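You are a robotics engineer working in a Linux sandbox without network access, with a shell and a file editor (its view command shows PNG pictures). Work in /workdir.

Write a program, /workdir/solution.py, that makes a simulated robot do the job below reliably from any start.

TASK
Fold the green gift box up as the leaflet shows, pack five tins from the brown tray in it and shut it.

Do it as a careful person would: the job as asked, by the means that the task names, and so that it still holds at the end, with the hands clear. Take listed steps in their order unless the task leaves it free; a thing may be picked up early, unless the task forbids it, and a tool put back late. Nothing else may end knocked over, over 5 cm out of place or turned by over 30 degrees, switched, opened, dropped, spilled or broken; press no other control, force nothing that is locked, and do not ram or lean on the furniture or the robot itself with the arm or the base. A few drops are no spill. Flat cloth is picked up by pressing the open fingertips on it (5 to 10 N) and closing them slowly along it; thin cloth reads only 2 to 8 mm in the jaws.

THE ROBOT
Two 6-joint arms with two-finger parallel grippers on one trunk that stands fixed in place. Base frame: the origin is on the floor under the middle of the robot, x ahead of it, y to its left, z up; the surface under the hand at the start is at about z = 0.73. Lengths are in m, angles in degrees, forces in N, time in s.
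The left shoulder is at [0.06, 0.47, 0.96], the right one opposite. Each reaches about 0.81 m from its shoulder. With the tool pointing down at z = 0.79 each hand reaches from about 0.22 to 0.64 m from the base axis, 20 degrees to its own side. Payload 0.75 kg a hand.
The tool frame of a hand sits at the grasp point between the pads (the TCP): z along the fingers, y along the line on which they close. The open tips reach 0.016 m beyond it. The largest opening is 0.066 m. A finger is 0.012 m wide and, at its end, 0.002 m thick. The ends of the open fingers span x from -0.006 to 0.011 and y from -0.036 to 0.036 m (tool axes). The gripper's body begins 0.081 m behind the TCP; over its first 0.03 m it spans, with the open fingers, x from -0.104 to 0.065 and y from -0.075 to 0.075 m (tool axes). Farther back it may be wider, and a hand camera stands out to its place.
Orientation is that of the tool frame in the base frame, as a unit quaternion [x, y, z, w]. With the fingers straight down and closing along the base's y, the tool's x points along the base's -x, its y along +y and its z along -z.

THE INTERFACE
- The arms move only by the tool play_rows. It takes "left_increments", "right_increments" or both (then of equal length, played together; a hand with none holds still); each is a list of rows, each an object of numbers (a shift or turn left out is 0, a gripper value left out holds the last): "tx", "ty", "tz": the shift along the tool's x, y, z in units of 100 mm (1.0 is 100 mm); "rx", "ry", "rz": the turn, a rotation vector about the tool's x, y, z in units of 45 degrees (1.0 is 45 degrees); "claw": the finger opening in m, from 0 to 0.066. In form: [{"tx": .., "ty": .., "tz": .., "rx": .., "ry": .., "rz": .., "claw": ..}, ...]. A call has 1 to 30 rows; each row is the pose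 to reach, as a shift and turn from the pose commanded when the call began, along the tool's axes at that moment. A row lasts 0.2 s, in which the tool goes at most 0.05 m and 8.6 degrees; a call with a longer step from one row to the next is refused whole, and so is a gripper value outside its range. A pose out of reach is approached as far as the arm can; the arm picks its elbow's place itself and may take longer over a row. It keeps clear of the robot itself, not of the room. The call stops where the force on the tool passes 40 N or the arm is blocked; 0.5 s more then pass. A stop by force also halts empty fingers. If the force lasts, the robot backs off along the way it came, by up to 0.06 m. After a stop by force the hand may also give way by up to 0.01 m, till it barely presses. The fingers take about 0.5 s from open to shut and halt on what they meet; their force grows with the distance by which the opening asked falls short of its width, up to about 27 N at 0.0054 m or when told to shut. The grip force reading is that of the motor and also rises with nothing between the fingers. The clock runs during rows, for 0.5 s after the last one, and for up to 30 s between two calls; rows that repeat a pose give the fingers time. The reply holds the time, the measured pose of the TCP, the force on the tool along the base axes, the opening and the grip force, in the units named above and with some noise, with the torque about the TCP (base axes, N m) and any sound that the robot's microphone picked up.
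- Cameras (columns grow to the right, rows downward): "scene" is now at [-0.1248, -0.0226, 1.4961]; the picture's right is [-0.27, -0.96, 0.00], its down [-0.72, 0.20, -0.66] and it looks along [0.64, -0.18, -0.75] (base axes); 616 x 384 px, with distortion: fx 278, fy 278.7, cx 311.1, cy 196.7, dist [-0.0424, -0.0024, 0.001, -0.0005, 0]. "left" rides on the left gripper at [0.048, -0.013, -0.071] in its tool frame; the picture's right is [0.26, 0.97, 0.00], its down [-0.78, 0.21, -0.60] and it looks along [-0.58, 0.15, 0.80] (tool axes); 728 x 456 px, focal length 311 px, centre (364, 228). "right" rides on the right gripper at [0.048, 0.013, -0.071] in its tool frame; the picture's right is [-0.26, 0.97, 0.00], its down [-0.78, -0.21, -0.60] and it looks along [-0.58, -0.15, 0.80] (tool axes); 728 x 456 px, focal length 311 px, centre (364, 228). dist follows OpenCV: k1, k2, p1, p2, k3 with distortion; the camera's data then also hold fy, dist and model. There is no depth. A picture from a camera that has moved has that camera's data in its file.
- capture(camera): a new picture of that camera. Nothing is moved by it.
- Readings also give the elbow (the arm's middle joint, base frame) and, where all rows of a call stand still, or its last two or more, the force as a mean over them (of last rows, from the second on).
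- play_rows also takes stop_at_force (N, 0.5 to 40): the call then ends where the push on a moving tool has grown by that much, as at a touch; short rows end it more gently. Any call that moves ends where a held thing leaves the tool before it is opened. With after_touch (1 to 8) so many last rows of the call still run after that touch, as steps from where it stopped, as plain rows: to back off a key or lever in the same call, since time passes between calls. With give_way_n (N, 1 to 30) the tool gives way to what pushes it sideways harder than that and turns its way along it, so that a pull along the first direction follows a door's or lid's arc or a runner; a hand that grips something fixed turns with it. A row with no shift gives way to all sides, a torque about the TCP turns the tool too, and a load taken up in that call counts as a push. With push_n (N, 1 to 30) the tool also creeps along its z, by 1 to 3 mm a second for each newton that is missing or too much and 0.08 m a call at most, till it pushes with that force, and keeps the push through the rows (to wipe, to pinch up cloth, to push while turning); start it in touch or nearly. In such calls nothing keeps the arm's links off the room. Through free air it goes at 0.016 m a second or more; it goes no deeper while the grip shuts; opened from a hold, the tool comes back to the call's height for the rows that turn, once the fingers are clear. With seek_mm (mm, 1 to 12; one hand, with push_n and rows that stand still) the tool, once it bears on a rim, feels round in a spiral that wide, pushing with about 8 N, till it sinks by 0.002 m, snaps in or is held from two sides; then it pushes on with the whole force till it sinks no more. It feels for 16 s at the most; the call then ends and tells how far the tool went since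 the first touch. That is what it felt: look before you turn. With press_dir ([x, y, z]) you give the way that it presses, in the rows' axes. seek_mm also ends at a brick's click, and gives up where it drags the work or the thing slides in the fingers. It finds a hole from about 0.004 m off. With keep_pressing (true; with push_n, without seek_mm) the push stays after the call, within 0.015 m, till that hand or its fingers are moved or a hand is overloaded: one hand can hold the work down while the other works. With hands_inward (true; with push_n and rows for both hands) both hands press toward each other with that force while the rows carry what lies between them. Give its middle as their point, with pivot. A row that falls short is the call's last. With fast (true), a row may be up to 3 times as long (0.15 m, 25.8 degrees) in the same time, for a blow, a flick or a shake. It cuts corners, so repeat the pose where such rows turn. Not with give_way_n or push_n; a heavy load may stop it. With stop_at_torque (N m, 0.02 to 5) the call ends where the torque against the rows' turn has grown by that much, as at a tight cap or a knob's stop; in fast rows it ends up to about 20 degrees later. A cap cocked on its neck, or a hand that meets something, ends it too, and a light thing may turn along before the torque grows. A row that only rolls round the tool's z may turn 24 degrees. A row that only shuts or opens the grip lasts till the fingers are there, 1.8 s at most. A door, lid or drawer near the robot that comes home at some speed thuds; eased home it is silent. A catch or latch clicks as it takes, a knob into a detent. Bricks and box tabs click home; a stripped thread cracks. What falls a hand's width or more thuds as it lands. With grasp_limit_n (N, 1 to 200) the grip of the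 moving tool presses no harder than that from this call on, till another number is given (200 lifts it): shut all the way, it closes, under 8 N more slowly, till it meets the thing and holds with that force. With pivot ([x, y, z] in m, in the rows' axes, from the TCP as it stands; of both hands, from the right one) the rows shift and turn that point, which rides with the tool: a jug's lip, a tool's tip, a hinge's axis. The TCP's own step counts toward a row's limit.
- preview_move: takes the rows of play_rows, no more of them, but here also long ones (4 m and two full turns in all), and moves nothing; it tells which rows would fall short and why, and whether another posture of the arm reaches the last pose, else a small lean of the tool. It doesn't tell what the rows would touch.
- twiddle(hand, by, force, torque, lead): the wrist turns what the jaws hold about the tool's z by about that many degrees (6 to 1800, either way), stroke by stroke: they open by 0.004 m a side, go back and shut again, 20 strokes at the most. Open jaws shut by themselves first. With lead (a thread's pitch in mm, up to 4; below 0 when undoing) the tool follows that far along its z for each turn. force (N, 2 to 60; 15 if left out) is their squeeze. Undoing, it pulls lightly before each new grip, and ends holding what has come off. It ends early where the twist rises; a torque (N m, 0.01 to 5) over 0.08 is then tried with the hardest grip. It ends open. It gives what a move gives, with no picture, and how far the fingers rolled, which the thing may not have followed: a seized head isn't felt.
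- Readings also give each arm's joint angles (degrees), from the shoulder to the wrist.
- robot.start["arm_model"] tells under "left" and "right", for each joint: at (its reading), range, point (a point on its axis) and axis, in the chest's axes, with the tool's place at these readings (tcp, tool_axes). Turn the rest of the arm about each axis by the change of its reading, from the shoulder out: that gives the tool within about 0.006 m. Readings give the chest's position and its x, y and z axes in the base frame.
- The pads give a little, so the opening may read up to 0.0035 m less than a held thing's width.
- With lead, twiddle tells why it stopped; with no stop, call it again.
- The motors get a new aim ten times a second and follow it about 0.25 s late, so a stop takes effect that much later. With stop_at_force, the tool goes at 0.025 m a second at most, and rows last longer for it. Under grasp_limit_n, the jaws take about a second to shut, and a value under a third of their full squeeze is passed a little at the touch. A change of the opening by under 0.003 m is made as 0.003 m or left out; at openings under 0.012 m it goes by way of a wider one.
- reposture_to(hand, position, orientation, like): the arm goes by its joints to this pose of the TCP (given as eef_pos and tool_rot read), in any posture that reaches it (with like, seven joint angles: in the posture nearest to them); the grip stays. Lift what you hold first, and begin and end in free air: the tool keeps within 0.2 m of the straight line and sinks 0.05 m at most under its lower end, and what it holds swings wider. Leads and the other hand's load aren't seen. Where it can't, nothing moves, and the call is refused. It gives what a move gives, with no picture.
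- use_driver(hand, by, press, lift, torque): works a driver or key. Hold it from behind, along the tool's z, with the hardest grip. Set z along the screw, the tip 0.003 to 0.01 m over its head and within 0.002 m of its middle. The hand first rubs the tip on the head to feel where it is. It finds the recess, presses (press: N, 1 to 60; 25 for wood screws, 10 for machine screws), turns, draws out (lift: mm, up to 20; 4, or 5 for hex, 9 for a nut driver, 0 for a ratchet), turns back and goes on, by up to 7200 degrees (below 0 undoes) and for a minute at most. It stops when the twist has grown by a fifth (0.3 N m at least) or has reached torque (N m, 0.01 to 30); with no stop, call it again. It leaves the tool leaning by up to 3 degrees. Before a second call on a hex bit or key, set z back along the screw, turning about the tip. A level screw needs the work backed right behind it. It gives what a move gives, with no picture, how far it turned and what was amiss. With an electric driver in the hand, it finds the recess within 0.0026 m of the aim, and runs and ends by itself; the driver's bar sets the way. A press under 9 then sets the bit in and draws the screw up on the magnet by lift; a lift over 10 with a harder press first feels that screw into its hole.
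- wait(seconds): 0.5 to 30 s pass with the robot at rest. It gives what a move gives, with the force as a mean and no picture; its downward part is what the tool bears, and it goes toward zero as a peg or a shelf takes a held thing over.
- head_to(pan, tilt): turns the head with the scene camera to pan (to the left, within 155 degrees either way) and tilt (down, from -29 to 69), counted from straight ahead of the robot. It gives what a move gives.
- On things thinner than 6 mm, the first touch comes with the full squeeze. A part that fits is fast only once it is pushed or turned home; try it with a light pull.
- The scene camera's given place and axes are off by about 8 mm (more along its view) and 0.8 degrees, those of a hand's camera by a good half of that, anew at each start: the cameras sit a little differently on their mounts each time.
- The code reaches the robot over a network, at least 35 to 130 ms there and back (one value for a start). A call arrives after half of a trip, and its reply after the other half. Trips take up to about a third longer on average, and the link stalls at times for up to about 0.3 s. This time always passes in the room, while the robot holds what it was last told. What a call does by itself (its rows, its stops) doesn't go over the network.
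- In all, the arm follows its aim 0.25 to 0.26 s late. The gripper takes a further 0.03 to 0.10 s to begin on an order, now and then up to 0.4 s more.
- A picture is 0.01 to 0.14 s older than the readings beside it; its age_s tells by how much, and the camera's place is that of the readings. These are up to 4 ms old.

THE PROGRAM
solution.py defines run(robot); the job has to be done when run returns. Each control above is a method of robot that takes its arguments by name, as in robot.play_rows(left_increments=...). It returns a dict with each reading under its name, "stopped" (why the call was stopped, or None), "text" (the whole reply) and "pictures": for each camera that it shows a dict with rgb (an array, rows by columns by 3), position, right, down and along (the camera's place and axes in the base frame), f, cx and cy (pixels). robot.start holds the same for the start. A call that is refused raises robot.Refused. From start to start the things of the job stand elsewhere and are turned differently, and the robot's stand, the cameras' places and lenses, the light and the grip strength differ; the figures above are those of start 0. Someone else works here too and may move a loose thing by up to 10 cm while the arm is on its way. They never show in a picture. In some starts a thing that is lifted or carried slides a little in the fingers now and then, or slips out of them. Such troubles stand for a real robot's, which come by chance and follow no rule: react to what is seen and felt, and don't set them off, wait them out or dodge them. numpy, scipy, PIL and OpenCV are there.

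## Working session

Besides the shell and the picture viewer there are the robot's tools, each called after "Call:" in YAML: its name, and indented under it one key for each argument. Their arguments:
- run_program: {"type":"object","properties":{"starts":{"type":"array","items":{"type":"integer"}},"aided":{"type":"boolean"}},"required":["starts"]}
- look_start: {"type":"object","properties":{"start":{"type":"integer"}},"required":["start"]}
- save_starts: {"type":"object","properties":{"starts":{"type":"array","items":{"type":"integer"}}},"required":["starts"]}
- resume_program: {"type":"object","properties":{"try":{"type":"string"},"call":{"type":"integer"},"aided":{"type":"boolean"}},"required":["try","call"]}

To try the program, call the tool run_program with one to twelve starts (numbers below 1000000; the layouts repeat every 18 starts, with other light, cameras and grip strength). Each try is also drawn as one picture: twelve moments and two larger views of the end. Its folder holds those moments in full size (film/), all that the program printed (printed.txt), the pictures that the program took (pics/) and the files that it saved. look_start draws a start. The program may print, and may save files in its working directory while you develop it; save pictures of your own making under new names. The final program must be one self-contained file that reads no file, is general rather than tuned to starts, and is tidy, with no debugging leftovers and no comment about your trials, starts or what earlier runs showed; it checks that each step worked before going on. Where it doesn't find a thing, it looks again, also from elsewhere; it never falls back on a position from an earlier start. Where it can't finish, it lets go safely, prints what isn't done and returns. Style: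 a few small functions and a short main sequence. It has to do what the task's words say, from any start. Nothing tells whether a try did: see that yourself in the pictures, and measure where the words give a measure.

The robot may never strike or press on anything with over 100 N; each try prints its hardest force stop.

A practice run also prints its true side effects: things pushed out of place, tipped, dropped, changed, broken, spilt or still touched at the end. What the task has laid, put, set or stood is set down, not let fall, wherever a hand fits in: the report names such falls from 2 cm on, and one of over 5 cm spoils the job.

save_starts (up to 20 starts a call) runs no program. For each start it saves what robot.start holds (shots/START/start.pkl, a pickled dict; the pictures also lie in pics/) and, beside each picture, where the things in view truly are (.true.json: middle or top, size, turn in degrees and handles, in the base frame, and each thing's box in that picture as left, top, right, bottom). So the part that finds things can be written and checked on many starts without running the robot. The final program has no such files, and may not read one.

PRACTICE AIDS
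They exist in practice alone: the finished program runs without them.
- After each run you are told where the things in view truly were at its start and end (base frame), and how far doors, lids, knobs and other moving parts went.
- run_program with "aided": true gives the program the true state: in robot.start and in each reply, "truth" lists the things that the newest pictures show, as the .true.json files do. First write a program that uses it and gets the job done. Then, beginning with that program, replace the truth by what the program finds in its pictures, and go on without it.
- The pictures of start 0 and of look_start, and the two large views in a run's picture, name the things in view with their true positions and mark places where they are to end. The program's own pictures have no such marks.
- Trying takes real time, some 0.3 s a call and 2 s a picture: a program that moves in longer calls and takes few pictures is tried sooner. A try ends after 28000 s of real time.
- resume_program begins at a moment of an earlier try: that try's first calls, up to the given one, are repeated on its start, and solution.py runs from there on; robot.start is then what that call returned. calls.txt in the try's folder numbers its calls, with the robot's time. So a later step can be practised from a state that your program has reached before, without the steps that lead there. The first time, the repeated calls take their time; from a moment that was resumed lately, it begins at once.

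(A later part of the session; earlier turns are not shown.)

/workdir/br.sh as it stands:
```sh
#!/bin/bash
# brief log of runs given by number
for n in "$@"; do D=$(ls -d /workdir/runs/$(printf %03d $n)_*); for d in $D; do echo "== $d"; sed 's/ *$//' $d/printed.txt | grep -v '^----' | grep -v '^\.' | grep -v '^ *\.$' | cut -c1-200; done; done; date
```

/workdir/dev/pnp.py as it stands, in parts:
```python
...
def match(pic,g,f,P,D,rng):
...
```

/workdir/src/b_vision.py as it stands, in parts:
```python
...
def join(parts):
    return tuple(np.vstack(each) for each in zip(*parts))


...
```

```bash
cd /workdir && ls -ld --time-style=+%T runs/055* | cut -c30- && ./br.sh 55
```

```text
8 19:39:25 runs/055_start0
8 19:52:06 runs/055_start10
8 19:46:16 runs/055_start12
6 19:29:30 runs/055_start13
8 19:44:56 runs/055_start3
6 19:17:50 runs/055_start5
== /workdir/runs/055_start0
left [112, 230, 207, 246, 165, 159, 144, 174, 138, 240] 1.9
right [112, 179, 226, 271, 292, 327, 253, 202, 181, 197] 1.7
MARK ready call 64 t 96.8
 84 see [344. 216. -11.] far side=18/20
 94 see [355. 215. -11.] far side=69/68
 103 see [356. 217. -11.] far side=81/80
SLIDE [356.2 216.7 -11.4] -> [383.  257.  -12.5]
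 132 see [391. 251. -12.] near side=4/0
 146 see [400. 249. -11.] err [0.1 0.5 0.1] mis [2.1 0.9] near side=4/0
 162 see [409. 247. -10.] err [ 0.2 -0.5  0.3] mis [1.5 0.6] near side=7/4
 165 see [409. 248. -10.] err [0.1 0.5 0.4] mis [1.6 0.8]
 181 see [420. 244.  -9.] err [ 0.1 -0.1  1. ] mis [1.9 1. ] near side=22/20 far back ear=0/5
 184 see [420. 243.  -9.] far back ear=0/5
 197 see [405. 248.  -9.] near side=79/80
MARK sides call 197 t 345.4
 216 see [408. 248.  -9.] near back ear=78/83
 222 see [410. 250. -10.] err [ 0.4 -0.2  0.4] mis [1.5 0.7]
 232 see [409. 248. -10.] err [0.4 0.1 0.3] mis [1.5 0.6] near front ear=83/82
SLIDE [408.5 248.   -9.8] -> [315.  237.5   5. ]
 264 see [321. 240.   4.] far front ear=83/83
 280 see [323. 241.   4.] far back ear=84/84
MARK ears call 281 t 546.2
 301 see [326. 254.   1.] front=0/-0 rim=6/0 lining=4/9
 304 see [326. 254.   2.] rim=6/0 lining=4/9
 313 see [326. 249.   2.] front=1/1 rim=5/1 lining=29/34
 322 see [325. 258.   1.] front=-0/1 rim=9/1 lining=47/54
SLIDE [325.4 257.9   0.7] -> [315.  125.   17.5]
 325 see [325. 257.   1.] rim=9/1
 335 see [314. 128.  17.] rim=8/1
 342 see [317. 127.  17.] lining=46/54
   !! 385 heard: click, click
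 394 see [310. 133.  19.] rim=90/82 lining=90/97
MARK front call 395 t 730.7
SLIDE [309.9 132.9  19.2] -> [366. 125.  15.]
 398 see [308. 131.  19.] rim=90/82 lining=90/97
 405 see [362. 120.  15.] rim=90/82 lining=90/97
 425 see [360. 120.  15.] far wing=18/23
 435 see [366. 122.  15.] far wing=69/68
 446 see [359. 119.  18.] far wing=91/90
SLIDE [359.2 118.7  18.4] -> [391. 116.   0.]
 449 see [361. 119.  18.] rim=90/82 lining=90/97
 457 see [398. 119.   1.] err [4.1 0.6 0.8] mis [4.1 0.2] rim=91/82 lining=91/97
 475 see [402. 115.  -1.] near wing=28/24
 493 see [406. 112.  -4.] err [0.6 0.1 0.9] mis [0.1 1.6] near wing=96/94
MARK wings call 493 t 926.6
 513 see [407. 104.  -4.] flap=25/24
 529 see [408. 109.  -4.] flap=81/80
MARK flap call 529 t 1001.1
SLIDE [407.7 108.9  -4.3] -> [332.  59.  -5.]
 532 see [408. 108.  -4.] rim=91/82 lining=91/97
 540 see [339.  56.  -5.] err [ 4.6 -1.   0.5] mis [0.6 0.2] rim=91/82 lining=91/97
 544 see [337.  57.  -5.] err [ 2.8 -0.2  0.1] mis [0.4 0.1] rim=91/82 lining=91/97
 550 see [336.  57.  -5.] rim=91/82 lining=91/97
 568 see [338.  55.  -6.] rim=91/82 lining=91/97 back=23/28 lid=4/-1 near wing=95/90
MARK back call 568 t 1077.0
 571 see [339.  56.  -6.] err [ 3.3 -0.   0.5] mis [0.6] near wing=95/90
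 580 see [338.  56.  -6.] rim=91/82
 587 see [339.  56.  -6.] err [2.7 0.3 0.4] mis [0.7] near wing=95/90
 596 see [339.  57.  -6.] err [2.4 1.4 0.6] mis [11.7  1. ] rim=91/82
 604 see [339.  57.  -6.] err [2.6 0.8 0.5] mis [0.6]
 613 see [338.  57.  -6.] err [1.4 1.3 0.6] mis [3.9 0.9] rim=91/82 lining=91/97
 634 see [337.  57.  -6.] err [0.7 0.9 0.5] mis [12.3  0.7] rim=91/82 lining=91/97 near back ear=88/83
 650 see [337.  57.  -6.] err [1.3 1.1 0.6] mis [4.7 0.8] rim=89/82 lining=89/97 near back ear=91/83
 660 see [339.  57.  -5.] err [2.9 1.5 1.1] mis [0.7]
MARK tins call 660 t 1234.3
 663 see [338.  57.  -6.] lining=83/97 near back ear=89/83
 674 see [337.  58.  -5.] err [1.  1.7 1.2] mis [14.9  1.3] lining=83/97 lid=76/72 flap=87/80 near back ear=84/90
685 back [0.342, 0.056, 0.731] -3.0 0 BW=88 FW=90 IW=97 LLW=90 LS=90 L=94 LF=86 RLW=90 RS=90 WT=82
  shut? 0.20618556701030927 179.97025359324346
MARK lid call 693 t 1341.0
694 end [0.342, 0.056, 0.731] -3.0 0
== /workdir/runs/055_start10
left [112, 171, 193, 203, 141, 128, 112, 106, 133, 197] 1.1
right [112, 196, 254, 269, 294, 296, 215, 180, 149, 148] 1.1
MARK ready call 64 t 91.8
 81 see [336. 171.   5.] far side=1/0
 99 see [328. 171.   5.] far side=0/0
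 114 see [318. 172.   5.] far side=-0/0
 129 see [310. 171.   5.] far side=9/10
 137 see [310. 171.   5.] far side=10/10
 153 see [297. 171.   5.] far side=22/26
 163 see [293. 175.   5.] far side=77/80
SLIDE [292.9 175.1   5. ] -> [366.  275.   37.5]
 190 see [369. 273.  38.] near side=10/13
 202 see [344. 243.  38.] near side=67/67
 214 see [347. 244.  37.] near side=81/81
MARK sides call 214 t 347.1
SLIDE [347.3 244.4  37.3] -> [424.  171.5   0. ]
 221 see [427. 172.   2.] err [3.2 0.4 1.5] mis [0.1 0.2]
 240 see [425. 173.   1.] err [ 1.5  2.6 -0.1] mis [0.1 0.1] near back ear=80/84
 259 see [425. 173.   1.] near front ear=99/84
SLIDE [425.4 173.1   1.1] -> [315.  257.    2.5]
 263 see [424. 172.   1.] near front ear=99/84
 274 see [317. 259.   2.] near front ear=98/84
 280 see [320. 259.   2.] near front ear=99/84
 290 see [324. 258.   0.] near front ear=99/84 far front ear=80/82
 296 see [324. 263.   0.] near front ear=99/84
 306 see [326. 262.  -0.] near front ear=99/84 far back ear=84/84
MARK ears call 308 t 550.3
 311 see [326. 262.   0.] near front ear=99/84
 328 see [330. 276.  -2.] front=2/-0 rim=2/0 lining=0/6 near front ear=100/83
 344 see [334. 288.  -4.] front=1/-0 rim=1/0 lining=4/12 near side=75/80 near front ear=100/83
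 359 see [334. 305.  -4.] front=2/-0 rim=1/0 lining=1/13 near side=73/80 near front ear=101/83
 362 see [334. 304.  -5.] err [0.2 0.7 0.4] mis [2.7 0.2] lining=2/13 near side=74/80 near front ear=100/83
 375 see [340. 320.  -6.] err [-0.3  0.7  0.4] mis [3.3 0.2] front=1/-0 rim=1/-0 lining=1/13 near side=72/80 near front ear=100/83
 388 see [343. 336.  -8.] err [-0.5  1.1  0.3] mis [4.7 0.2] front=2/-0 rim=1/1 lining=1/14 near side=69/80 near front ear=99/83
 400 see [347. 351.  -9.] err [-0.7  1.1  0.9] mis [6.2 0.2] front=0/-0 rim=0/0 lining=4/13 near side=68/80 near front ear=99/83
 413 see [348. 357. -10.] err [-0.7  0.5  0.3] mis [5.9 0.2] front=1/-0 rim=1/1 lining=0/14 near side=69/80 near front ear=97/83 far back ear=89/84
 426 see [351. 369. -10.] err [-0.6  0.6  0.5] mis [6.  0.2] front=1/-0 rim=1/-0 lining=0/13 near side=69/80 near front ear=96/83 far back ear=90/84
 438 see [355. 378. -11.] err [-1.1  0.1  0.6] mis [6.5 0.2] front=1/-0 rim=0/1 lining=2/13 near side=68/80 near front ear=96/83 far back ear=91/84
 453 see [359. 389. -12.] err [-1.4  1.1  0.8] mis [6.2 0.2] front=1/-0 rim=1/0 lining=0/13 near side=68/80 near front ear=96/83 far back ear=91/84
Setback: the lining does not come up
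456 back [0.371, 0.388, 0.732] -13.0 0 IW=13 LBE=83 LFE=83 LS=80 RBE=84 RFE=82 RS=81
 462 see [359. 388. -12.] err [-1.5  0.4  0.9] mis [6.6 0.2] lining=1/13 near side=69/80 near front ear=95/83 far back ear=90/84
 474 see [362. 401. -13.] err [-1.   0.8  0.1] mis [6.2 0.2] front=1/-0 rim=1/-0 lining=0/13 near side=69/80 near front ear=96/83 far back ear=90/84
 487 see [366. 415. -13.] err [-1.3  1.1  0.1] mis [6.4 0.2] front=1/-0 rim=1/0 lining=2/13 near side=69/80 near front ear=97/83 far back ear=90/84
 500 see [371. 427. -13.] err [-1.3  0.6  0.7] mis [6.  0.2] front=0/-0 rim=3/-0 lining=0/13 near side=70/80 near front ear=97/83 far back ear=90/84
 513 see [373. 436. -13.] err [-1.7  0.9  0.6] mis [5.6 0.2] front=0/-0 rim=1/0 lining=2/13 near side=70/80 near front ear=96/83 far back ear=90/84
 525 see [376. 446. -14.] err [-1.5  1.5  0.5] mis [6.1 0.3] front=1/1 rim=0/1 lining=2/13 near side=70/80 near front ear=96/83 far back ear=90/84
 538 see [378. 457. -15.] err [-1.9  0.4  0.8] mis [5.2 0.3] front=1/-0 rim=1/0 lining=2/13 near side=71/80 near front ear=96/83 far back ear=90/83
 551 see [382. 468. -15.] err [-1.8  1.6  0.4] mis [3.5 0.4] front=1/-0 rim=0/-0 lining=2/13 near side=74/80 near front ear=96/82 far back ear=90/83
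 563 see [387. 480. -16.] err [-2.6  1.4  0.2] mis [1.5 0.2] front=1/-0 rim=0/0 lining=4/13 near front ear=96/82 far back ear=90/83
 578 see [388. 480. -16.] err [-1.8  1.2  0.1] mis [1.8 0.2] front=0/-0 rim=0/1 lining=4/13 near front ear=97/82 far back ear=90/83
 590 see [388. 480. -16.] err [-2.4  1.1  0.2] mis [2.4 0.2] front=1/-0 rim=0/1 lining=4/13 near front ear=97/82 far back ear=89/83
Setback: the lining does not come up
593 back [0.401, 0.479, 0.732] -16.0 0 IW=13 LBE=83 LFE=82 LS=80 RBE=83 RFE=81 RS=81 WT=1
 599 see [388. 479. -16.] err [-1.6  0.7  0.3] mis [8.  0.2] lining=5/13 near front ear=98/82
 612 see [388. 480. -16.] err [-1.4  0.7  0.2] mis [7.1 0.2] front=-0/-0 rim=1/0 lining=3/13 near front ear=98/82
 627 see [387. 480. -16.] err [-2.2  0.7  1. ] mis [7.7 0.2] front=0/-0 rim=3/0 lining=1/13 near front ear=98/82
 639 see [387. 480. -16.] err [-1.9  0.8  0.8] mis [7.9 0.2] front=0/-0 rim=1/0 lining=3/13 near front ear=97/82
 654 see [387. 481. -16.] err [-2.1  1.2  0.8] mis [7.4 0.3] front=-0/-0 rim=1/1 lining=3/13 near front ear=97/82
 666 see [385. 480. -16.] err [-2.2  0.5  0.5] mis [8.3 0.3] front=0/1 rim=1/0 lining=5/13 near side=73/80 near front ear=97/82
 678 see [386. 481. -17.] front=1/-0 rim=1/1 lining=2/13 near front ear=97/82
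 689 see [386. 480. -17.] err [-2.1  0.6  0.2] mis [2.2 0.2] front=1/0 rim=0/1 lining=6/13 near front ear=97/82
 701 see [387. 481. -17.] front=1/-0 rim=0/0 lining=4/13 near front ear=97/82
 714 see [388. 481. -17.] err [-2.5  1.5  0. ] mis [2.  0.2] front=1/-0 rim=1/1 lining=2/13 near front ear=97/82 far back ear=88/83
 726 see [387. 482. -17.] err [-2.8  2.4  0. ] mis [2.2 0.2] front=1/-0 rim=2/1 lining=-0/13 near front ear=97/82 far back ear=90/83
Setback: the lining does not come up
729 back [0.401, 0.48, 0.732] -17.0 0 IW=13 LBE=83 LFE=82 LS=80 RBE=83 RFE=81 RS=80 WT=1
 735 see [388. 480. -17.] err [-2.3  0.6 -0. ] mis [1.8 0.2] lining=1/13 near front ear=97/82 far back ear=90/83
 750 see [388. 481. -17.] err [-2.2  1.   0.9] mis [1.7 0.2] front=1/-0 rim=1/1 lining=4/13 near front ear=97/82 far back ear=90/83
 763 see [388. 481. -17.] err [-2.1  1.2  0.8] mis [1.7 0.2] front=1/0 rim=2/1 lining=2/13 near front ear=97/82 far back ear=90/83
 775 see [388. 481. -17.] err [-2.2  0.6  0.7] mis [1.6 0.2] front=0/-0 rim=4/1 lining=-0/12 near front ear=97/82 far back ear=91/83
 787 see [388. 481. -17.] err [-1.9  0.5  0.6] mis [1.6 0.2] front=0/-0 rim=2/1 lining=2/13 near front ear=97/82 far back ear=91/83
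 799 see [389. 481. -17.] err [-2.4  0.7  0.7] mis [1.7 0.2] front=-0/-0 rim=7/1 lining=-1/13 near front ear=97/82 far back ear=91/83
 811 see [390. 481. -18.] err [-2.2  0.5  0.3] mis [1.9 0.2] front=2/-0 rim=1/1 lining=1/13 near front ear=97/82 far back ear=90/83
 824 see [390. 482. -18.] err [-2.3  1.   0.3] mis [2.  0.2] front=1/-0 rim=3/1 lining=0/13 near front ear=97/82 far back ear=90/83
 838 see [390. 481. -18.] err [-2.8  0.6  0.2] mis [2.3 0.2] front=0/-0 rim=5/1 lining=0/13 near front ear=98/82 far back ear=89/83
 850 see [390. 481. -18.] err [-2.1  0.3  0.3] mis [2.1 0.2] front=1/-0 rim=3/1 lining=2/13 near front ear=97/82 far back ear=89/83
 864 see [390. 482. -18.] err [-2.1  1.   0.1] mis [1.9 0.2] front=1/-0 rim=2/1 lining=2/13 near front ear=98/82 far back ear=89/83
Setback: the lining does not come up
867 back [0.403, 0.481, 0.732] -18.0 0 IW=13 LBE=83 LFE=82 LS=80 RBE=83 RFE=81 RS=80 WT=1
NOT DONE locking the front wall
871 end [0.403, 0.481, 0.732] -18.0 0 LBE=83 LFE=82 LS=80 RBE=83 RFE=81 RS=80
== /workdir/runs/055_start12
left [112, 201, 193, 227, 147, 139, 146, 145, 130, 185] 1.0
right [112, 222, 258, 287, 325, 318, 269, 215, 188, 203] 2.0
MARK ready call 64 t 91.1
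 84 see [365. 220.  -5.] far side=15/18
 99 see [372. 222.  -4.] far side=68/69
 111 see [370. 222.  -4.] far side=80/80
SLIDE [370.1 221.9  -3.7] -> [366.  219.5  35. ]
 139 see [373. 225.  35.] near side=14/17
 151 see [355. 214.  36.] near side=68/66
 160 see [354. 214.  36.] near side=83/81
MARK sides call 160 t 275.9
SLIDE [354.5 214.   35.7] -> [356. 266. -10.]
 191 see [357. 265. -11.] near back ear=84/83
SLIDE [357.  264.6 -10.6] -> [366. 257.  -5.]
 205 see [361. 256.  -6.] err [-2.6 -1.7  0.6] mis [0.1 0.1]
 221 see [360. 258.  -5.] near front ear=84/83
SLIDE [360.5 258.1  -4.7] -> [319. 266.   0.]
 253 see [324. 268.  -1.] far front ear=81/83
 272 see [322. 269.  -1.] far back ear=83/83
MARK ears call 273 t 509.3
 293 see [329. 283.  -4.] front=1/-0 rim=-2/0 lining=2/8
 301 see [328. 291.  -3.] front=-1/-0 rim=1/-0 lining=7/10
 316 see [332. 307.  -4.] front=-2/-0 rim=-0/0 lining=8/9
 329 see [337. 321.  -5.] front=-0/-0 rim=-0/0 lining=6/9
 344 see [340. 339.  -8.] front=-1/-0 rim=4/-0 lining=4/9
 358 see [346. 352.  -9.] front=-1/0 rim=-1/-0 lining=9/10
 371 see [349. 365. -10.] front=-1/-0 rim=1/0 lining=7/11
 384 see [353. 375. -10.] front=-1/-0 rim=-1/0 lining=9/11
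 401 see [365. 383. -14.] front=-2/-0 rim=-0/-0 lining=18/17
 413 see [366. 398. -15.] front=-1/-0 rim=0/0 lining=15/18
Setback: the lining does not come up
416 back [0.369, 0.4, 0.732] -15.0 0 IW=18 LBE=82 LFE=82 LS=81 RBE=83 RFE=83 RS=81
 434 see [367. 406. -15.] front=-1/-0 rim=1/0 lining=13/18
 446 see [369. 416. -15.] front=-3/-0 rim=-1/0 lining=20/18
 461 see [371. 428. -16.] front=-2/-0 rim=2/0 lining=15/18
 476 see [374. 440. -16.] front=-3/-0 rim=-1/0 lining=19/18
 488 see [377. 451. -16.] front=-1/-0 rim=3/-0 lining=12/18
 500 see [379. 463. -17.] front=-1/-0 rim=6/0 lining=10/18
 513 see [381. 467. -17.] front=-1/-0 rim=1/1 lining=17/18
 525 see [383. 471. -17.] front=-2/-0 rim=0/1 lining=17/18
 540 see [384. 474. -17.] front=-2/-0 rim=0/1 lining=18/18
 555 see [387. 480. -17.] front=-2/-0 rim=2/1 lining=16/18
Setback: the lining does not come up
558 back [0.388, 0.482, 0.732] -18.0 0 IW=18 LBE=82 LFE=81 LS=81 RBE=82 RFE=82 RS=81 WT=1
 579 see [388. 483. -18.] front=-2/-0 rim=1/1 lining=17/18
 592 see [390. 487. -17.] front=-2/-0 rim=-0/1 lining=18/18
 606 see [391. 491. -18.] front=-2/-0 rim=1/1 lining=17/18
 618 see [394. 499. -18.] front=-2/-0 rim=-1/0 lining=17/18
 633 see [396. 504. -18.] front=-2/-0 rim=6/1 lining=12/18
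 645 see [397. 508. -18.] front=-2/-0 rim=-0/1 lining=18/18
 659 see [399. 512. -18.] front=-1/-0 rim=4/1 lining=12/18
 674 see [401. 514. -18.] front=-2/-0 rim=4/1 lining=14/18
 686 see [403. 518. -18.] front=-2/-0 rim=0/1 lining=16/18
 698 see [404. 521. -18.] front=-2/-0 rim=2/1 lining=16/18
Setback: the lining does not come up
701 back [0.406, 0.523, 0.732] -19.0 0 IW=18 LBE=82 LFE=81 LS=81 RBE=82 RFE=82 RS=80 WT=1
 722 see [406. 525. -18.] front=-2/-0 rim=0/1 lining=16/18
 736 see [407. 528. -19.] front=-2/-0 rim=4/1 lining=12/18
 749 see [409. 532. -19.] front=-2/-0 rim=0/1 lining=18/18
 760 see [411. 536. -19.] front=-2/-0 rim=2/1 lining=16/18
 775 see [413. 540. -19.] front=-2/-0 rim=9/1 lining=7/18
 788 see [413. 542. -19.] front=-2/0 rim=4/1 lining=14/18
 803 see [415. 545. -19.] front=-2/-0 rim=1/1 lining=16/18
 814 see [416. 547. -19.] err [ 0.8 -1.   0.1] mis [1.6 0.6] front=-2/-0 rim=-1/1 lining=19/18
 825 see [419. 554. -19.] err [ 0.5 -0.8  0. ] mis [1.6 0.7] front=-2/-0 rim=0/1 lining=18/18
 837 see [422. 561. -19.] err [ 1.2 -1.   0.8] mis [1.8 0.5] front=-2/-0 rim=0/1 lining=18/18
Setback: the lining does not come up
840 back [0.423, 0.564, 0.732] -20.0 0 IW=18 LBE=82 LFE=81 LS=81 RBE=82 RFE=82 RS=80 WT=1
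NOT DONE locking the front wall
844 end [0.423, 0.564, 0.732] -20.0 0 IW=18 LBE=82 LFE=81 LS=81 RBE=82 RFE=82 RS=80 WT=1
== /workdir/runs/055_start13
left [112, 274, 180, 181, 106, 128, 156, 157, 127, 242] 0.9
right [112, 244, 249, 247, 210, 299, 257, 224, 184, 217] 1.1
MARK ready call 64 t 92.5
SLIDE [443.5 109.9 -19.3] -> [357.  219.5 -19.3]
 93 see [386. 186. -20.] near side=6/5
 112 see [396. 182. -20.] near side=20/20
 128 see [387. 188. -19.] err [ 0.3  2.5 -0.2] mis [0.1 0.1] near side=80/80
SLIDE [386.8 188.5 -19.3] -> [327.  171.5  15. ]
 138 see [333. 171.  15.] err [ 2.5  0.1 -0.1] mis [0.1 0.2]
 158 see [325. 170.  15.] far side=21/19
 171 see [339. 174.  15.] err [ 2.5  0.2 -0. ] mis [0.1 0.2] far side=82/79
MARK sides call 171 t 297.3
SLIDE [339.  174.2  14.9] -> [412.  41.  10.]
 174 see [338. 175.  15.] near side=73/78
 184 see [413.  46.  10.] err [ 0.4  2.6 -0.2] mis [0.2 0.1]
 200 see [414.  44.  10.] near back ear=85/84
SLIDE [413.7  43.7   9.6] -> [391.  116.   -2.5]
 211 see [393. 115.  -3.] err [ 2.5  1.1 -0.6] mis [0.1 0.1]
 215 see [392. 117.  -3.] err [ 1.6  2.8 -0.7] mis [0.9 0.1]
 231 see [393. 116.  -3.] near front ear=83/83
SLIDE [392.6 116.   -2.6] -> [315.  237.5   5. ]
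 264 see [317. 238.   5.] far front ear=83/83
 280 see [320. 240.   5.] far back ear=84/84
MARK ears call 282 t 522.1
 300 see [326. 259.   0.] front=1/0 rim=-0/-0 lining=10/8
 313 see [326. 259.   0.] front=1/0 rim=7/1 lining=23/31
 322 see [327. 267.  -0.] front=1/1 rim=26/1 lining=28/54
SLIDE [327.4 266.6  -0.5] -> [315.   50.    7.5]
 325 see [327. 266.  -0.] rim=26/1
 337 see [315.  51.   7.] rim=26/1
 343 see [316.  52.   7.] err [0.9 2.6 0. ] mis [0.1 0.3] rim=26/1 lining=30/54
   !! 381 left hand out of reach, approached as far as the arm can: row 1 (row 1: the arm would meet the other arm; short by 0.026 m and 3.0 degrees)
Setback: the left arm fell short
384 back [0.324, 0.057, 0.733] 7.0 1 BW=-1 FW=90 IW=120 LFE=90 LS=88 RBE=83 RFE=90 RS=88 WT=60
ATTEMPT FAILED 387 the left arm: stopped in row 3 (left hand): the force on the tool passed its limit at 40 N (the readings are from after the stop); the commanded pose is now the measured one
   !! 395 heard: thud
 398 see [334.  -0.   8.] front=50/50 rim=50/33 lining=4/72
 401 see [334.  -0.   8.] lining=6/72
 408 see [337.   1.   8.] err [ 2.1  2.6 -0.3] mis [1.7 0.2] front=44/50 rim=53/33 lining=7/72
Setback: the right arm: stopped in row 1 (right hand): the force on the tool passed its limit at 40 N (the readings are from after the stop); the commanded pose is now the measured one
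423 back [0.342, 0.007, 0.731] 8.0 0 FW=91 IW=74 LBE=83 LFE=94 LS=81 RBE=83 RS=81 WT=27
 436 see [335.  -2.   8.] front=-2/52 rim=80/29 lining=35/72
 440 see [334.  -1.   8.] front=-2/52 lining=36/72
 447 see [337.   1.   8.] err [ 0.4  4.2 -0.3] mis [10.   0.4] front=-1/52 rim=82/29 lining=37/72
Setback: the lining slipped out
468 back [0.343, -0.001, 0.731] 10.0 0 FW=40 IW=45 LBE=83 LFE=83 LS=80 RBE=83 RFE=83 RS=79 WT=24
 482 see [331. -11.   8.] front=6/33 rim=42/26 lining=60/49
 486 see [331. -10.   8.] front=6/33 lining=60/49
 493 see [335. -10.   8.] err [ 2.8  3.1 -0.1] mis [1.5 0.3] rim=44/26 lining=62/49
Setback: the right arm: stopped in row 1 (right hand): the force on the tool passed its limit at 40 N (the readings are from after the stop); the commanded pose is now the measured one
521 back [0.34, -0.007, 0.731] 8.0 0 FW=91 IW=66 LBE=83 LFE=95 LS=83 RBE=83 RFE=95 RS=82 WT=37
NOT DONE locking the front wall
533 end [0.339, -0.007, 0.732] 8.0 0 LF=1
== /workdir/runs/055_start3
left [112, 191, 173, 208, 112, 122, 136, 123, 115, 196] 2.1
right [112, 134, 263, 270, 280, 357, 251, 208, 173, 196] 1.9
MARK ready call 64 t 90.1
SLIDE [397.1  44.2  -4.2] -> [395.  152.   -4.2]
 91 see [407. 140.  -4.] near side=6/6
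 108 see [423. 138.  -4.] near side=20/22
SLIDE [423.1 138.   -4.2] -> [395.  152.   -4.2]
 133 see [400. 149.  -4.] near side=80/80
SLIDE [399.9 149.2  -4.5] -> [340.  162.5  20. ]
 166 see [338. 157.  20.] far side=18/19
 176 see [354. 163.  20.] far side=68/67
 185 see [354. 165.  20.] err [ 2.6 -0.9  0.8] mis [0.1 0.2] far side=82/80
MARK sides call 185 t 301.3
SLIDE [353.9 164.6  19.7] -> [395.  50. -10.]
 214 see [402.  58.  -9.] near back ear=84/83
 217 see [400.  58.  -9.] err [-2.6 -1.7  1. ] mis [0.1 0.3]
 233 see [403.  59.  -9.] err [ 0.3 -1.   1. ] mis [1.2 1.7] near front ear=68/83
SLIDE [402.7  58.6  -9.1] -> [315.  228.5   7.5]
 238 see [402.  59.  -9.] near front ear=68/83
 247 see [315. 225.   7.] near front ear=69/83
 251 see [313. 225.   7.] near front ear=70/83
 257 see [316. 226.   7.] err [3.  0.3 0.5] mis [0.1 0.1] near front ear=71/83
 267 see [316. 225.   7.] near front ear=72/83 far front ear=80/83
 273 see [317. 227.   7.] err [ 2.8  0.5 -0.1] mis [0.1 0.1] near front ear=72/83
 283 see [317. 225.   7.] err [ 2.6 -0.4  0. ] mis [0.1 0.1] near front ear=73/83 far back ear=84/84
MARK ears call 285 t 507.9
 288 see [317. 225.   7.] err [ 2.9 -0.6 -0. ] mis [0.1 0.1] near front ear=73/83
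 305 see [320. 246.   4.] err [ 3.1 -0.4  0.1] mis [0.2 0.1] front=0/-0 rim=3/0 lining=3/9 near front ear=73/83
 308 see [320. 246.   4.] err [ 2.8 -1.   0. ] mis [1.2 0.1] lining=4/9 near front ear=73/83
 315 see [318. 267.   4.] err [ 3.5 -0.3  0.5] mis [0.5 0.1] front=-0/-1 rim=1/-1 lining=5/8 near front ear=73/83
 328 see [318. 289.   3.] err [ 3.4 -0.7  0.7] mis [0.2 0.1] front=0/-0 rim=3/-0 lining=7/11 near front ear=73/82
 343 see [318. 309.   1.] err [3.9 0.2 0.2] mis [0.2 0.2] front=1/-0 rim=-0/0 lining=11/11 near front ear=73/82
 357 see [319. 327.  -0.] err [ 3.9 -0.6  0.1] mis [0.2 0.2] front=1/-0 rim=-1/0 lining=13/11 near front ear=73/82
 370 see [321. 344.  -1.] err [ 4.6 -0.3  0.2] mis [0.4 0.2] front=0/-0 rim=0/0 lining=10/11 near front ear=73/82
 382 see [322. 360.  -2.] err [ 5.1 -0.2  0.8] mis [0.5 0.3] front=0/-0 rim=-0/0 lining=9/11 near front ear=73/82
 395 see [324. 377.  -4.] err [ 4.5 -0.7  0.3] mis [0.4 0.2] front=1/-0 rim=1/-0 lining=5/12 near front ear=73/82
 407 see [326. 388.  -5.] err [ 4.7 -1.1  0.7] mis [0.4 0.3] front=0/-0 rim=6/0 lining=4/12 near front ear=73/82
 422 see [330. 403.  -6.] err [ 5.4 -0.6  0.9] mis [0.4 0.7] front=0/0 rim=7/-0 lining=3/12 near front ear=73/82
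Setback: the lining does not come up
425 back [0.337, 0.418, 0.732] -6.0 0 IW=12 LBE=82 LFE=82 LS=79 RBE=83 RFE=82 RS=81
 431 see [329. 402.  -6.] err [ 5.1 -1.5  1. ] mis [0.5 0.7] rim=7/-0 lining=3/12 near front ear=73/82
 445 see [331. 413.  -7.] err [ 5.1 -1.2  0.5] mis [0.6 1.1] front=-0/-0 rim=10/1 lining=2/12 near front ear=73/82
 459 see [332. 413.  -7.] err [ 4.4 -0.8  1. ] mis [0.4 1.1] front=-0/-0 rim=-1/1 lining=15/12 near front ear=73/82
 472 see [333. 412.  -7.] err [ 4.4 -1.1  0.7] mis [0.6 1. ] front=-0/-0 rim=-2/1 lining=14/11 near front ear=73/82
 483 see [332. 413.  -8.] err [ 5.  -0.1  0.5] mis [0.6 1.2] front=0/0 rim=3/1 lining=7/12 near front ear=73/82
 495 see [332. 413.  -8.] err [ 5.  -0.3  0.2] mis [0.6 1. ] front=-0/-0 rim=1/1 lining=12/12 near front ear=73/82
 510 see [333. 413.  -8.] err [ 5.2 -0.2  1. ] mis [0.5 1. ] front=1/0 rim=-1/0 lining=9/11 near front ear=73/82
 524 see [335. 414.  -8.] err [ 5.1 -0.   0.4] mis [0.7 1. ] front=0/-0 rim=-2/0 lining=14/12 near front ear=73/82
 538 see [335. 413.  -8.] err [ 4.6 -1.   0.1] mis [0.7 1. ] front=0/0 rim=-1/1 lining=16/14 near front ear=73/82
 551 see [334. 412.  -8.] err [ 4.7 -1.3  0.8] mis [0.5 0.9] front=1/0 rim=1/1 lining=13/14 near front ear=73/82
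 564 see [334. 412.  -9.] err [ 4.7 -1.2  0.6] mis [0.6 1. ] front=-0/-0 rim=-2/1 lining=17/14 near front ear=73/82
Setback: the lining does not come up
567 back [0.342, 0.428, 0.732] -8.0 0 IW=14 LBE=82 LFE=82 LS=79 RBE=83 RFE=83 RS=80 WT=1
 573 see [334. 412.  -9.] err [ 4.8 -1.8  0.5] mis [0.5 1. ] near front ear=73/82
 588 see [333. 412.  -9.] err [ 5.  -1.1  0.1] mis [0.5 0.9] front=-0/0 rim=-2/0 lining=16/14 near front ear=73/82
 603 see [334. 412.  -9.] err [ 4.6 -1.9  0.9] mis [0.6 0.9] front=-0/0 rim=-2/1 lining=18/14 near front ear=73/82
 616 see [335. 412. -10.] err [ 5.2 -1.2  0.3] mis [0.5 0.7] front=-0/0 rim=-2/0 lining=16/13 near front ear=73/82
 629 see [337. 412. -10.] err [ 5.2 -1.1  1.1] mis [0.5 0.8] front=0/0 rim=-2/0 lining=16/13 near front ear=73/82
 643 see [337. 412. -11.] err [ 4.3 -1.9  0.6] mis [0.4 0.7] front=-0/-0 rim=-1/1 lining=15/13 near front ear=73/82
 655 see [336. 412. -11.] err [ 5.1 -1.6  0.2] mis [0.5 0.7] front=-0/-0 rim=-1/1 lining=16/13 near front ear=73/82
 671 see [338. 413. -11.] err [ 5.5 -0.9  0.7] mis [0.6 0.6] front=-1/-0 rim=2/0 lining=12/14 near front ear=73/82
 682 see [337. 412. -12.] err [ 5.1 -1.6  0.5] mis [0.5 0.6] front=0/0 rim=3/1 lining=13/15 near front ear=73/82
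 695 see [338. 412. -12.] err [ 4.5 -1.7  0.1] mis [0.5 0.6] front=0/-0 rim=3/1 lining=13/15 near front ear=73/82
 706 see [339. 412. -12.] err [ 4.7 -1.6  0.9] mis [0.6 0.5] front=-0/-0 rim=3/1 lining=14/15 near front ear=73/82
Setback: the lining does not come up
709 back [0.347, 0.428, 0.732] -12.0 0 IW=15 LBE=82 LFE=82 LS=79 RBE=83 RFE=83 RS=80 WT=1
 715 see [339. 411. -12.] err [ 4.8 -2.2  0.9] mis [0.5 0.5] near front ear=73/82
 727 see [340. 413. -13.] err [ 5.  -0.9  0.6] mis [0.7 0.5] front=0/-0 rim=3/1 lining=11/15 near front ear=73/82
 741 see [341. 413. -13.] err [ 4.6 -0.8  0.6] mis [0.7 0.5] front=0/-0 rim=5/1 lining=10/15 near front ear=73/82
 755 see [341. 412. -13.] err [ 4.6 -1.5  0.1] mis [0.6 0.5] front=0/-0 rim=-1/1 lining=18/15 near front ear=73/82
 769 see [341. 412. -13.] err [ 4.8 -1.8  1. ] mis [0.6 0.5] front=-0/-0 rim=-2/1 lining=20/15 near front ear=73/82
 783 see [341. 412. -13.] err [ 4.2 -1.8  0.7] mis [0.5 0.5] front=-0/0 rim=-1/1 lining=18/15 near front ear=73/82
 795 see [341. 412. -14.] err [ 4.3 -1.4  0.4] mis [0.6 0.4] front=-0/-0 rim=-2/1 lining=20/15 near front ear=73/82
 807 see [341. 412. -14.] err [ 4.4 -1.5  0.3] mis [0.6 0.4] front=-1/-0 rim=-0/1 lining=17/15 near front ear=73/82
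 819 see [342. 412. -14.] err [ 5.2 -1.5  1.1] mis [0.8 0.5] front=-1/0 rim=-1/0 lining=18/15 near front ear=73/82
 832 see [342. 412. -14.] err [ 4.5 -1.1  0.7] mis [0.7 0.5] front=-0/-0 rim=-1/0 lining=16/15 near front ear=73/82
 845 see [342. 412. -15.] err [ 5.1 -1.4  0.5] mis [0.7 0.5] front=-0/-0 rim=-2/0 lining=18/15 near front ear=73/82
Setback: the lining does not come up
848 back [0.35, 0.428, 0.732] -14.0 0 IW=15 LBE=82 LFE=82 LS=79 RBE=83 RFE=83 RS=80
NOT DONE locking the front wall
852 end [0.35, 0.428, 0.732] -14.0 0 LBE=82 LFE=82 LLW=1 LS=79 RBE=83 RS=80
== /workdir/runs/055_start5
left [112, 208, 173, 204, 168, 132, 158, 102, 116, 125] 1.4
left [112, 209, 171, 210, 162, 130, 161, 101, 117, 124] 1.5
right [112, 161, 134, 290, 268, 271, 267, 178, 138] 1.3
MARK ready call 90 t 125.1
 108 see [353. 329.  26.] far side=0/1
 124 see [344. 327.  25.] far side=13/13
 136 see [327. 322.  25.] far side=14/14
 149 see [310. 319.  24.] far side=18/18
 162 see [294. 317.  24.] far side=18/18
 178 see [285. 313.  24.] far side=19/18
 191 see [277. 310.  24.] far side=19/19
 203 see [269. 308.  24.] far side=19/18
 214 see [261. 304.  25.] far side=18/18
 225 see [252. 301.  25.] far side=18/19
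Setback: the far side does not come up
228 back [0.243, 0.314, 0.732] 25.0 0 RS=19
 248 see [242. 297.  25.] far side=20/18
 259 see [234. 294.  26.] far side=18/18
 272 see [229. 290.  26.] far side=19/18
 283 see [223. 288.  27.] far side=20/18
 294 see [216. 284.  27.] err [1.4 0.8 0.3] mis [2.  0.2] far side=19/18
 306 see [210. 281.  28.] err [1.2 0.7 0.3] mis [3.7 0.2] far side=19/18
 322 see [200. 278.  28.] far side=19/18
 336 see [-149.  293.   52.] err [-248.4  -11.    36.3] mis [2. 2.] far side=4/12
SLIDE [-148.7  293.1   52.3] -> [315.  293.   52.3]
Setback: the left hand has no room
339 back None None None RS=11
SLIDE [-148.7  293.1   52.3] -> [315.  293.   52.3]
Setback: the left hand has no room
345 back None None None
SLIDE [-148.7  293.1   52.3] -> [315.  293.   52.3]
Setback: the left hand has no room
348 back None None None
NOT DONE raising the sides
349 end None None None
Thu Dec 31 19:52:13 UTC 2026
```

```bash
cd /workdir && cat > tmp/pin.py <<'E'
import re,sys,glob
for d in sorted(glob.glob(f'/workdir/runs/{sys.argv[1]}*')):
    cur=[];k=0
    for l in open(d+'/printed.txt'):
        m=re.match(r'\.\s+(\d+) (sq|rolled)\s+\[\[(\S+), (\S+)\], \[(\S+), (\S+)\]\] w (\S+) g (\S+) F \[(.*)\]',l)
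        if m: cur.append(m.groups()); continue
        if cur and ' see ' in l:
            k+=1
            if k<=int(sys.argv[2]): print(d[-2:],cur[0][0],'x',cur[0][4],'z',cur[0][3],cur[0][5],'Fz',cur[0][8].split()[2],'w/g',' '.join(f'{c[6]}/{float(c[7]):.0f}' for c in cur),re.findall(r'(?:\w+ side|lining|\w+ wing|flap)=\S+',l)[:1])
            cur=[]
E
python3 tmp/pin.py 055 8
```

```text
t0 75 x 14.0 z 1.5 3.8 Fz 23 w/g 62.4/16 62.1/15 61.4/13 60.2/11 57.9/8 ['far side=18/20']
t0 125 x 12.1 z 1.1 3.6 Fz 27 w/g 63.0/14 62.4/16 46.4/0 46.4/0 46.4/0 ['near side=4/0']
t0 139 x 11.2 z 1.0 3.5 Fz 29 w/g 62.4/14 62.1/16 46.1/0 46.1/0 46.1/0 ['near side=4/0']
t0 154 x 13.3 z 0.4 2.7 Fz 28 w/g 64.0/13 63.4/16 62.7/13 44.8/0 44.8/0 ['near side=7/4']
t0 172 x 10.4 z 0.9 3.4 Fz 27 w/g 60.8/13 60.2/15 58.6/14 57.6/10 56.0/7 ['near side=22/20']
t0 292 x 15.7 z 0.5 3.0 Fz 22 w/g 62.4/13 62.1/16 61.4/14 60.5/11 55.4/8 ['lining=4/9']
t0 416 x 22.1 z 0.8 3.3 Fz 22 w/g 63.4/13 62.4/15 61.4/15 59.2/10 55.7/6 ['far wing=18/23']
t0 466 x 20.3 z 0.8 3.3 Fz 30 w/g 63.4/16 62.7/14 61.4/14 59.2/10 55.7/7 ['near wing=28/24']
10 75 x 9.4 z 2.4 4.2 Fz 17 w/g 53.1/4 45.1/0 45.1/0 45.1/0 45.1/0 ['far side=1/0']
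10 92 x 15.9 z -0.4 2.5 Fz 25 w/g 65.0/16 63.4/16 46.4/0 46.4/0 46.4/0 ['far side=0/0']
10 107 x 15.8 z -0.4 2.4 Fz 22 w/g 63.0/13 62.7/16 47.4/0 47.4/0 47.4/0 ['far side=-0/0']
10 120 x 13.7 z 0.2 2.6 Fz 23 w/g 62.7/13 61.4/13 60.5/14 59.2/10 44.5/0 ['far side=9/10']
10 132 x 15.0 z -0.2 2.8 Fz 2 w/g 65.9/0 ['far side=10/10']
10 144 x 15.2 z -0.0 2.6 Fz 23 w/g 63.0/13 60.5/16 59.2/16 57.6/11 55.0/7 ['far side=22/26']
10 181 x 10.7 z 0.9 3.5 Fz 28 w/g 61.4/13 60.8/15 60.2/13 58.9/12 65.3/0 ['near side=10/13']
10 319 x 16.7 z 0.4 3.1 Fz 19 w/g 63.7/13 63.4/15 62.7/13 60.5/9 45.8/0 ['lining=0/6']
12 75 x 13.4 z 0.9 3.0 Fz 22 w/g 63.5/12 62.9/15 61.4/13 60.0/10 58.1/7 ['far side=15/18']
12 130 x 13.3 z -0.3 2.5 Fz 28 w/g 62.3/12 59.7/13 59.1/15 58.0/10 56.4/8 ['near side=14/17']
12 284 x 17.3 z -0.5 2.2 Fz 19 w/g 63.8/16 63.5/15 62.9/13 61.6/13 52.8/8 ['lining=2/8']
12 309 x 15.1 z 0.6 2.7 Fz 22 w/g 60.0/12 59.5/14 50.0/10 50.0/10 50.0/10 ['lining=8/9']
12 322 x 14.6 z 0.8 3.1 Fz 18 w/g 61.9/13 52.8/10 49.8/11 49.8/11 49.8/11 ['lining=6/9']
12 337 x 14.8 z 0.6 2.9 Fz 19 w/g 59.7/13 59.1/15 49.8/12 49.8/12 49.8/12 ['lining=4/9']
12 350 x 14.9 z 0.5 2.8 Fz 24 w/g 60.0/13 59.5/15 58.5/12 50.5/8 50.5/8 ['lining=9/10']
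12 364 x 14.7 z 0.6 2.8 Fz 23 w/g 59.9/13 59.3/15 50.7/11 50.7/11 50.7/11 ['lining=7/11']
13 85 x 11.8 z 0.9 3.4 Fz 24 w/g 61.3/12 61.0/16 60.2/13 45.9/0 45.9/0 ['near side=6/5']
13 103 x 10.6 z 0.5 2.6 Fz 24 w/g 60.2/12 59.7/14 58.9/12 57.5/12 55.1/9 ['near side=20/20']
13 149 x 15.2 z -0.2 2.3 Fz 20 w/g 63.2/13 62.1/14 61.3/15 59.9/13 58.1/7 ['far side=21/19']
13 291 x 18.5 z -0.6 2.2 Fz 19 w/g 63.7/15 63.5/14 62.9/16 61.6/9 51.6/6 ['lining=10/8']
t3 83 x 11.9 z 0.2 2.3 Fz 26 w/g 61.0/12 60.5/16 59.8/13 44.4/0 44.4/0 ['near side=6/6']
t3 99 x 12.1 z 0.0 2.3 Fz 30 w/g 60.7/12 60.3/15 59.3/16 58.0/13 55.7/9 ['near side=20/22']
t3 157 x 18.1 z -1.0 1.9 Fz 21 w/g 63.9/16 63.5/14 62.6/16 61.2/12 59.1/7 ['far side=18/19']
t3 296 x 19.2 z -1.1 1.7 Fz 24 w/g 64.6/16 64.4/15 63.7/12 62.3/12 52.7/7 ['lining=3/9']
t3 320 x 15.2 z 0.4 2.7 Fz 21 w/g 62.6/12 61.9/15 51.3/11 49.5/11 49.5/11 ['lining=7/11']
t3 336 x 17.3 z 0.4 2.8 Fz 20 w/g 63.9/17 63.0/14 49.0/8 49.0/8 49.0/8 ['lining=11/11']
t3 350 x 16.1 z 0.4 2.8 Fz 16 w/g 62.6/12 59.6/15 49.5/9 49.5/9 49.5/9 ['lining=13/11']
t3 363 x 16.2 z 0.5 2.9 Fz 17 w/g 62.8/12 57.0/15 49.5/10 49.5/10 49.5/10 ['lining=10/11']
t5 101 x 16.1 z -0.5 2.2 Fz 18 w/g 62.0/9 58.8/16 47.0/0 47.0/0 47.0/0 ['far side=0/1']
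t5 115 x 14.6 z -0.3 2.2 Fz 22 w/g 61.6/16 57.1/16 56.6/15 55.6/10 44.6/0 ['far side=13/13']
t5 129 x 13.4 z -0.5 2.2 Fz 20 w/g 58.6/11 54.8/15 49.4/11 49.4/11 49.4/11 ['far side=14/14']
t5 141 x 15.5 z -0.5 2.1 Fz 21 w/g 59.4/14 58.6/15 53.8/13 48.2/6 48.2/6 ['far side=18/18']
t5 155 x 14.3 z -0.4 2.3 Fz 17 w/g 57.8/13 55.7/14 47.5/6 47.5/6 47.5/6 ['far side=18/18']
t5 172 x 12.9 z 0.6 2.8 Fz 23 w/g 59.0/13 49.1/11 49.1/11 49.1/11 49.1/11 ['far side=19/18']
t5 185 x 12.6 z 0.4 2.6 Fz 24 w/g 58.0/13 50.8/11 50.8/11 50.8/11 50.8/11 ['far side=19/19']
t5 197 x 12.2 z 0.7 2.8 Fz 21 w/g 56.9/13 50.2/12 50.2/12 50.2/12 50.2/12 ['far side=19/18']
```

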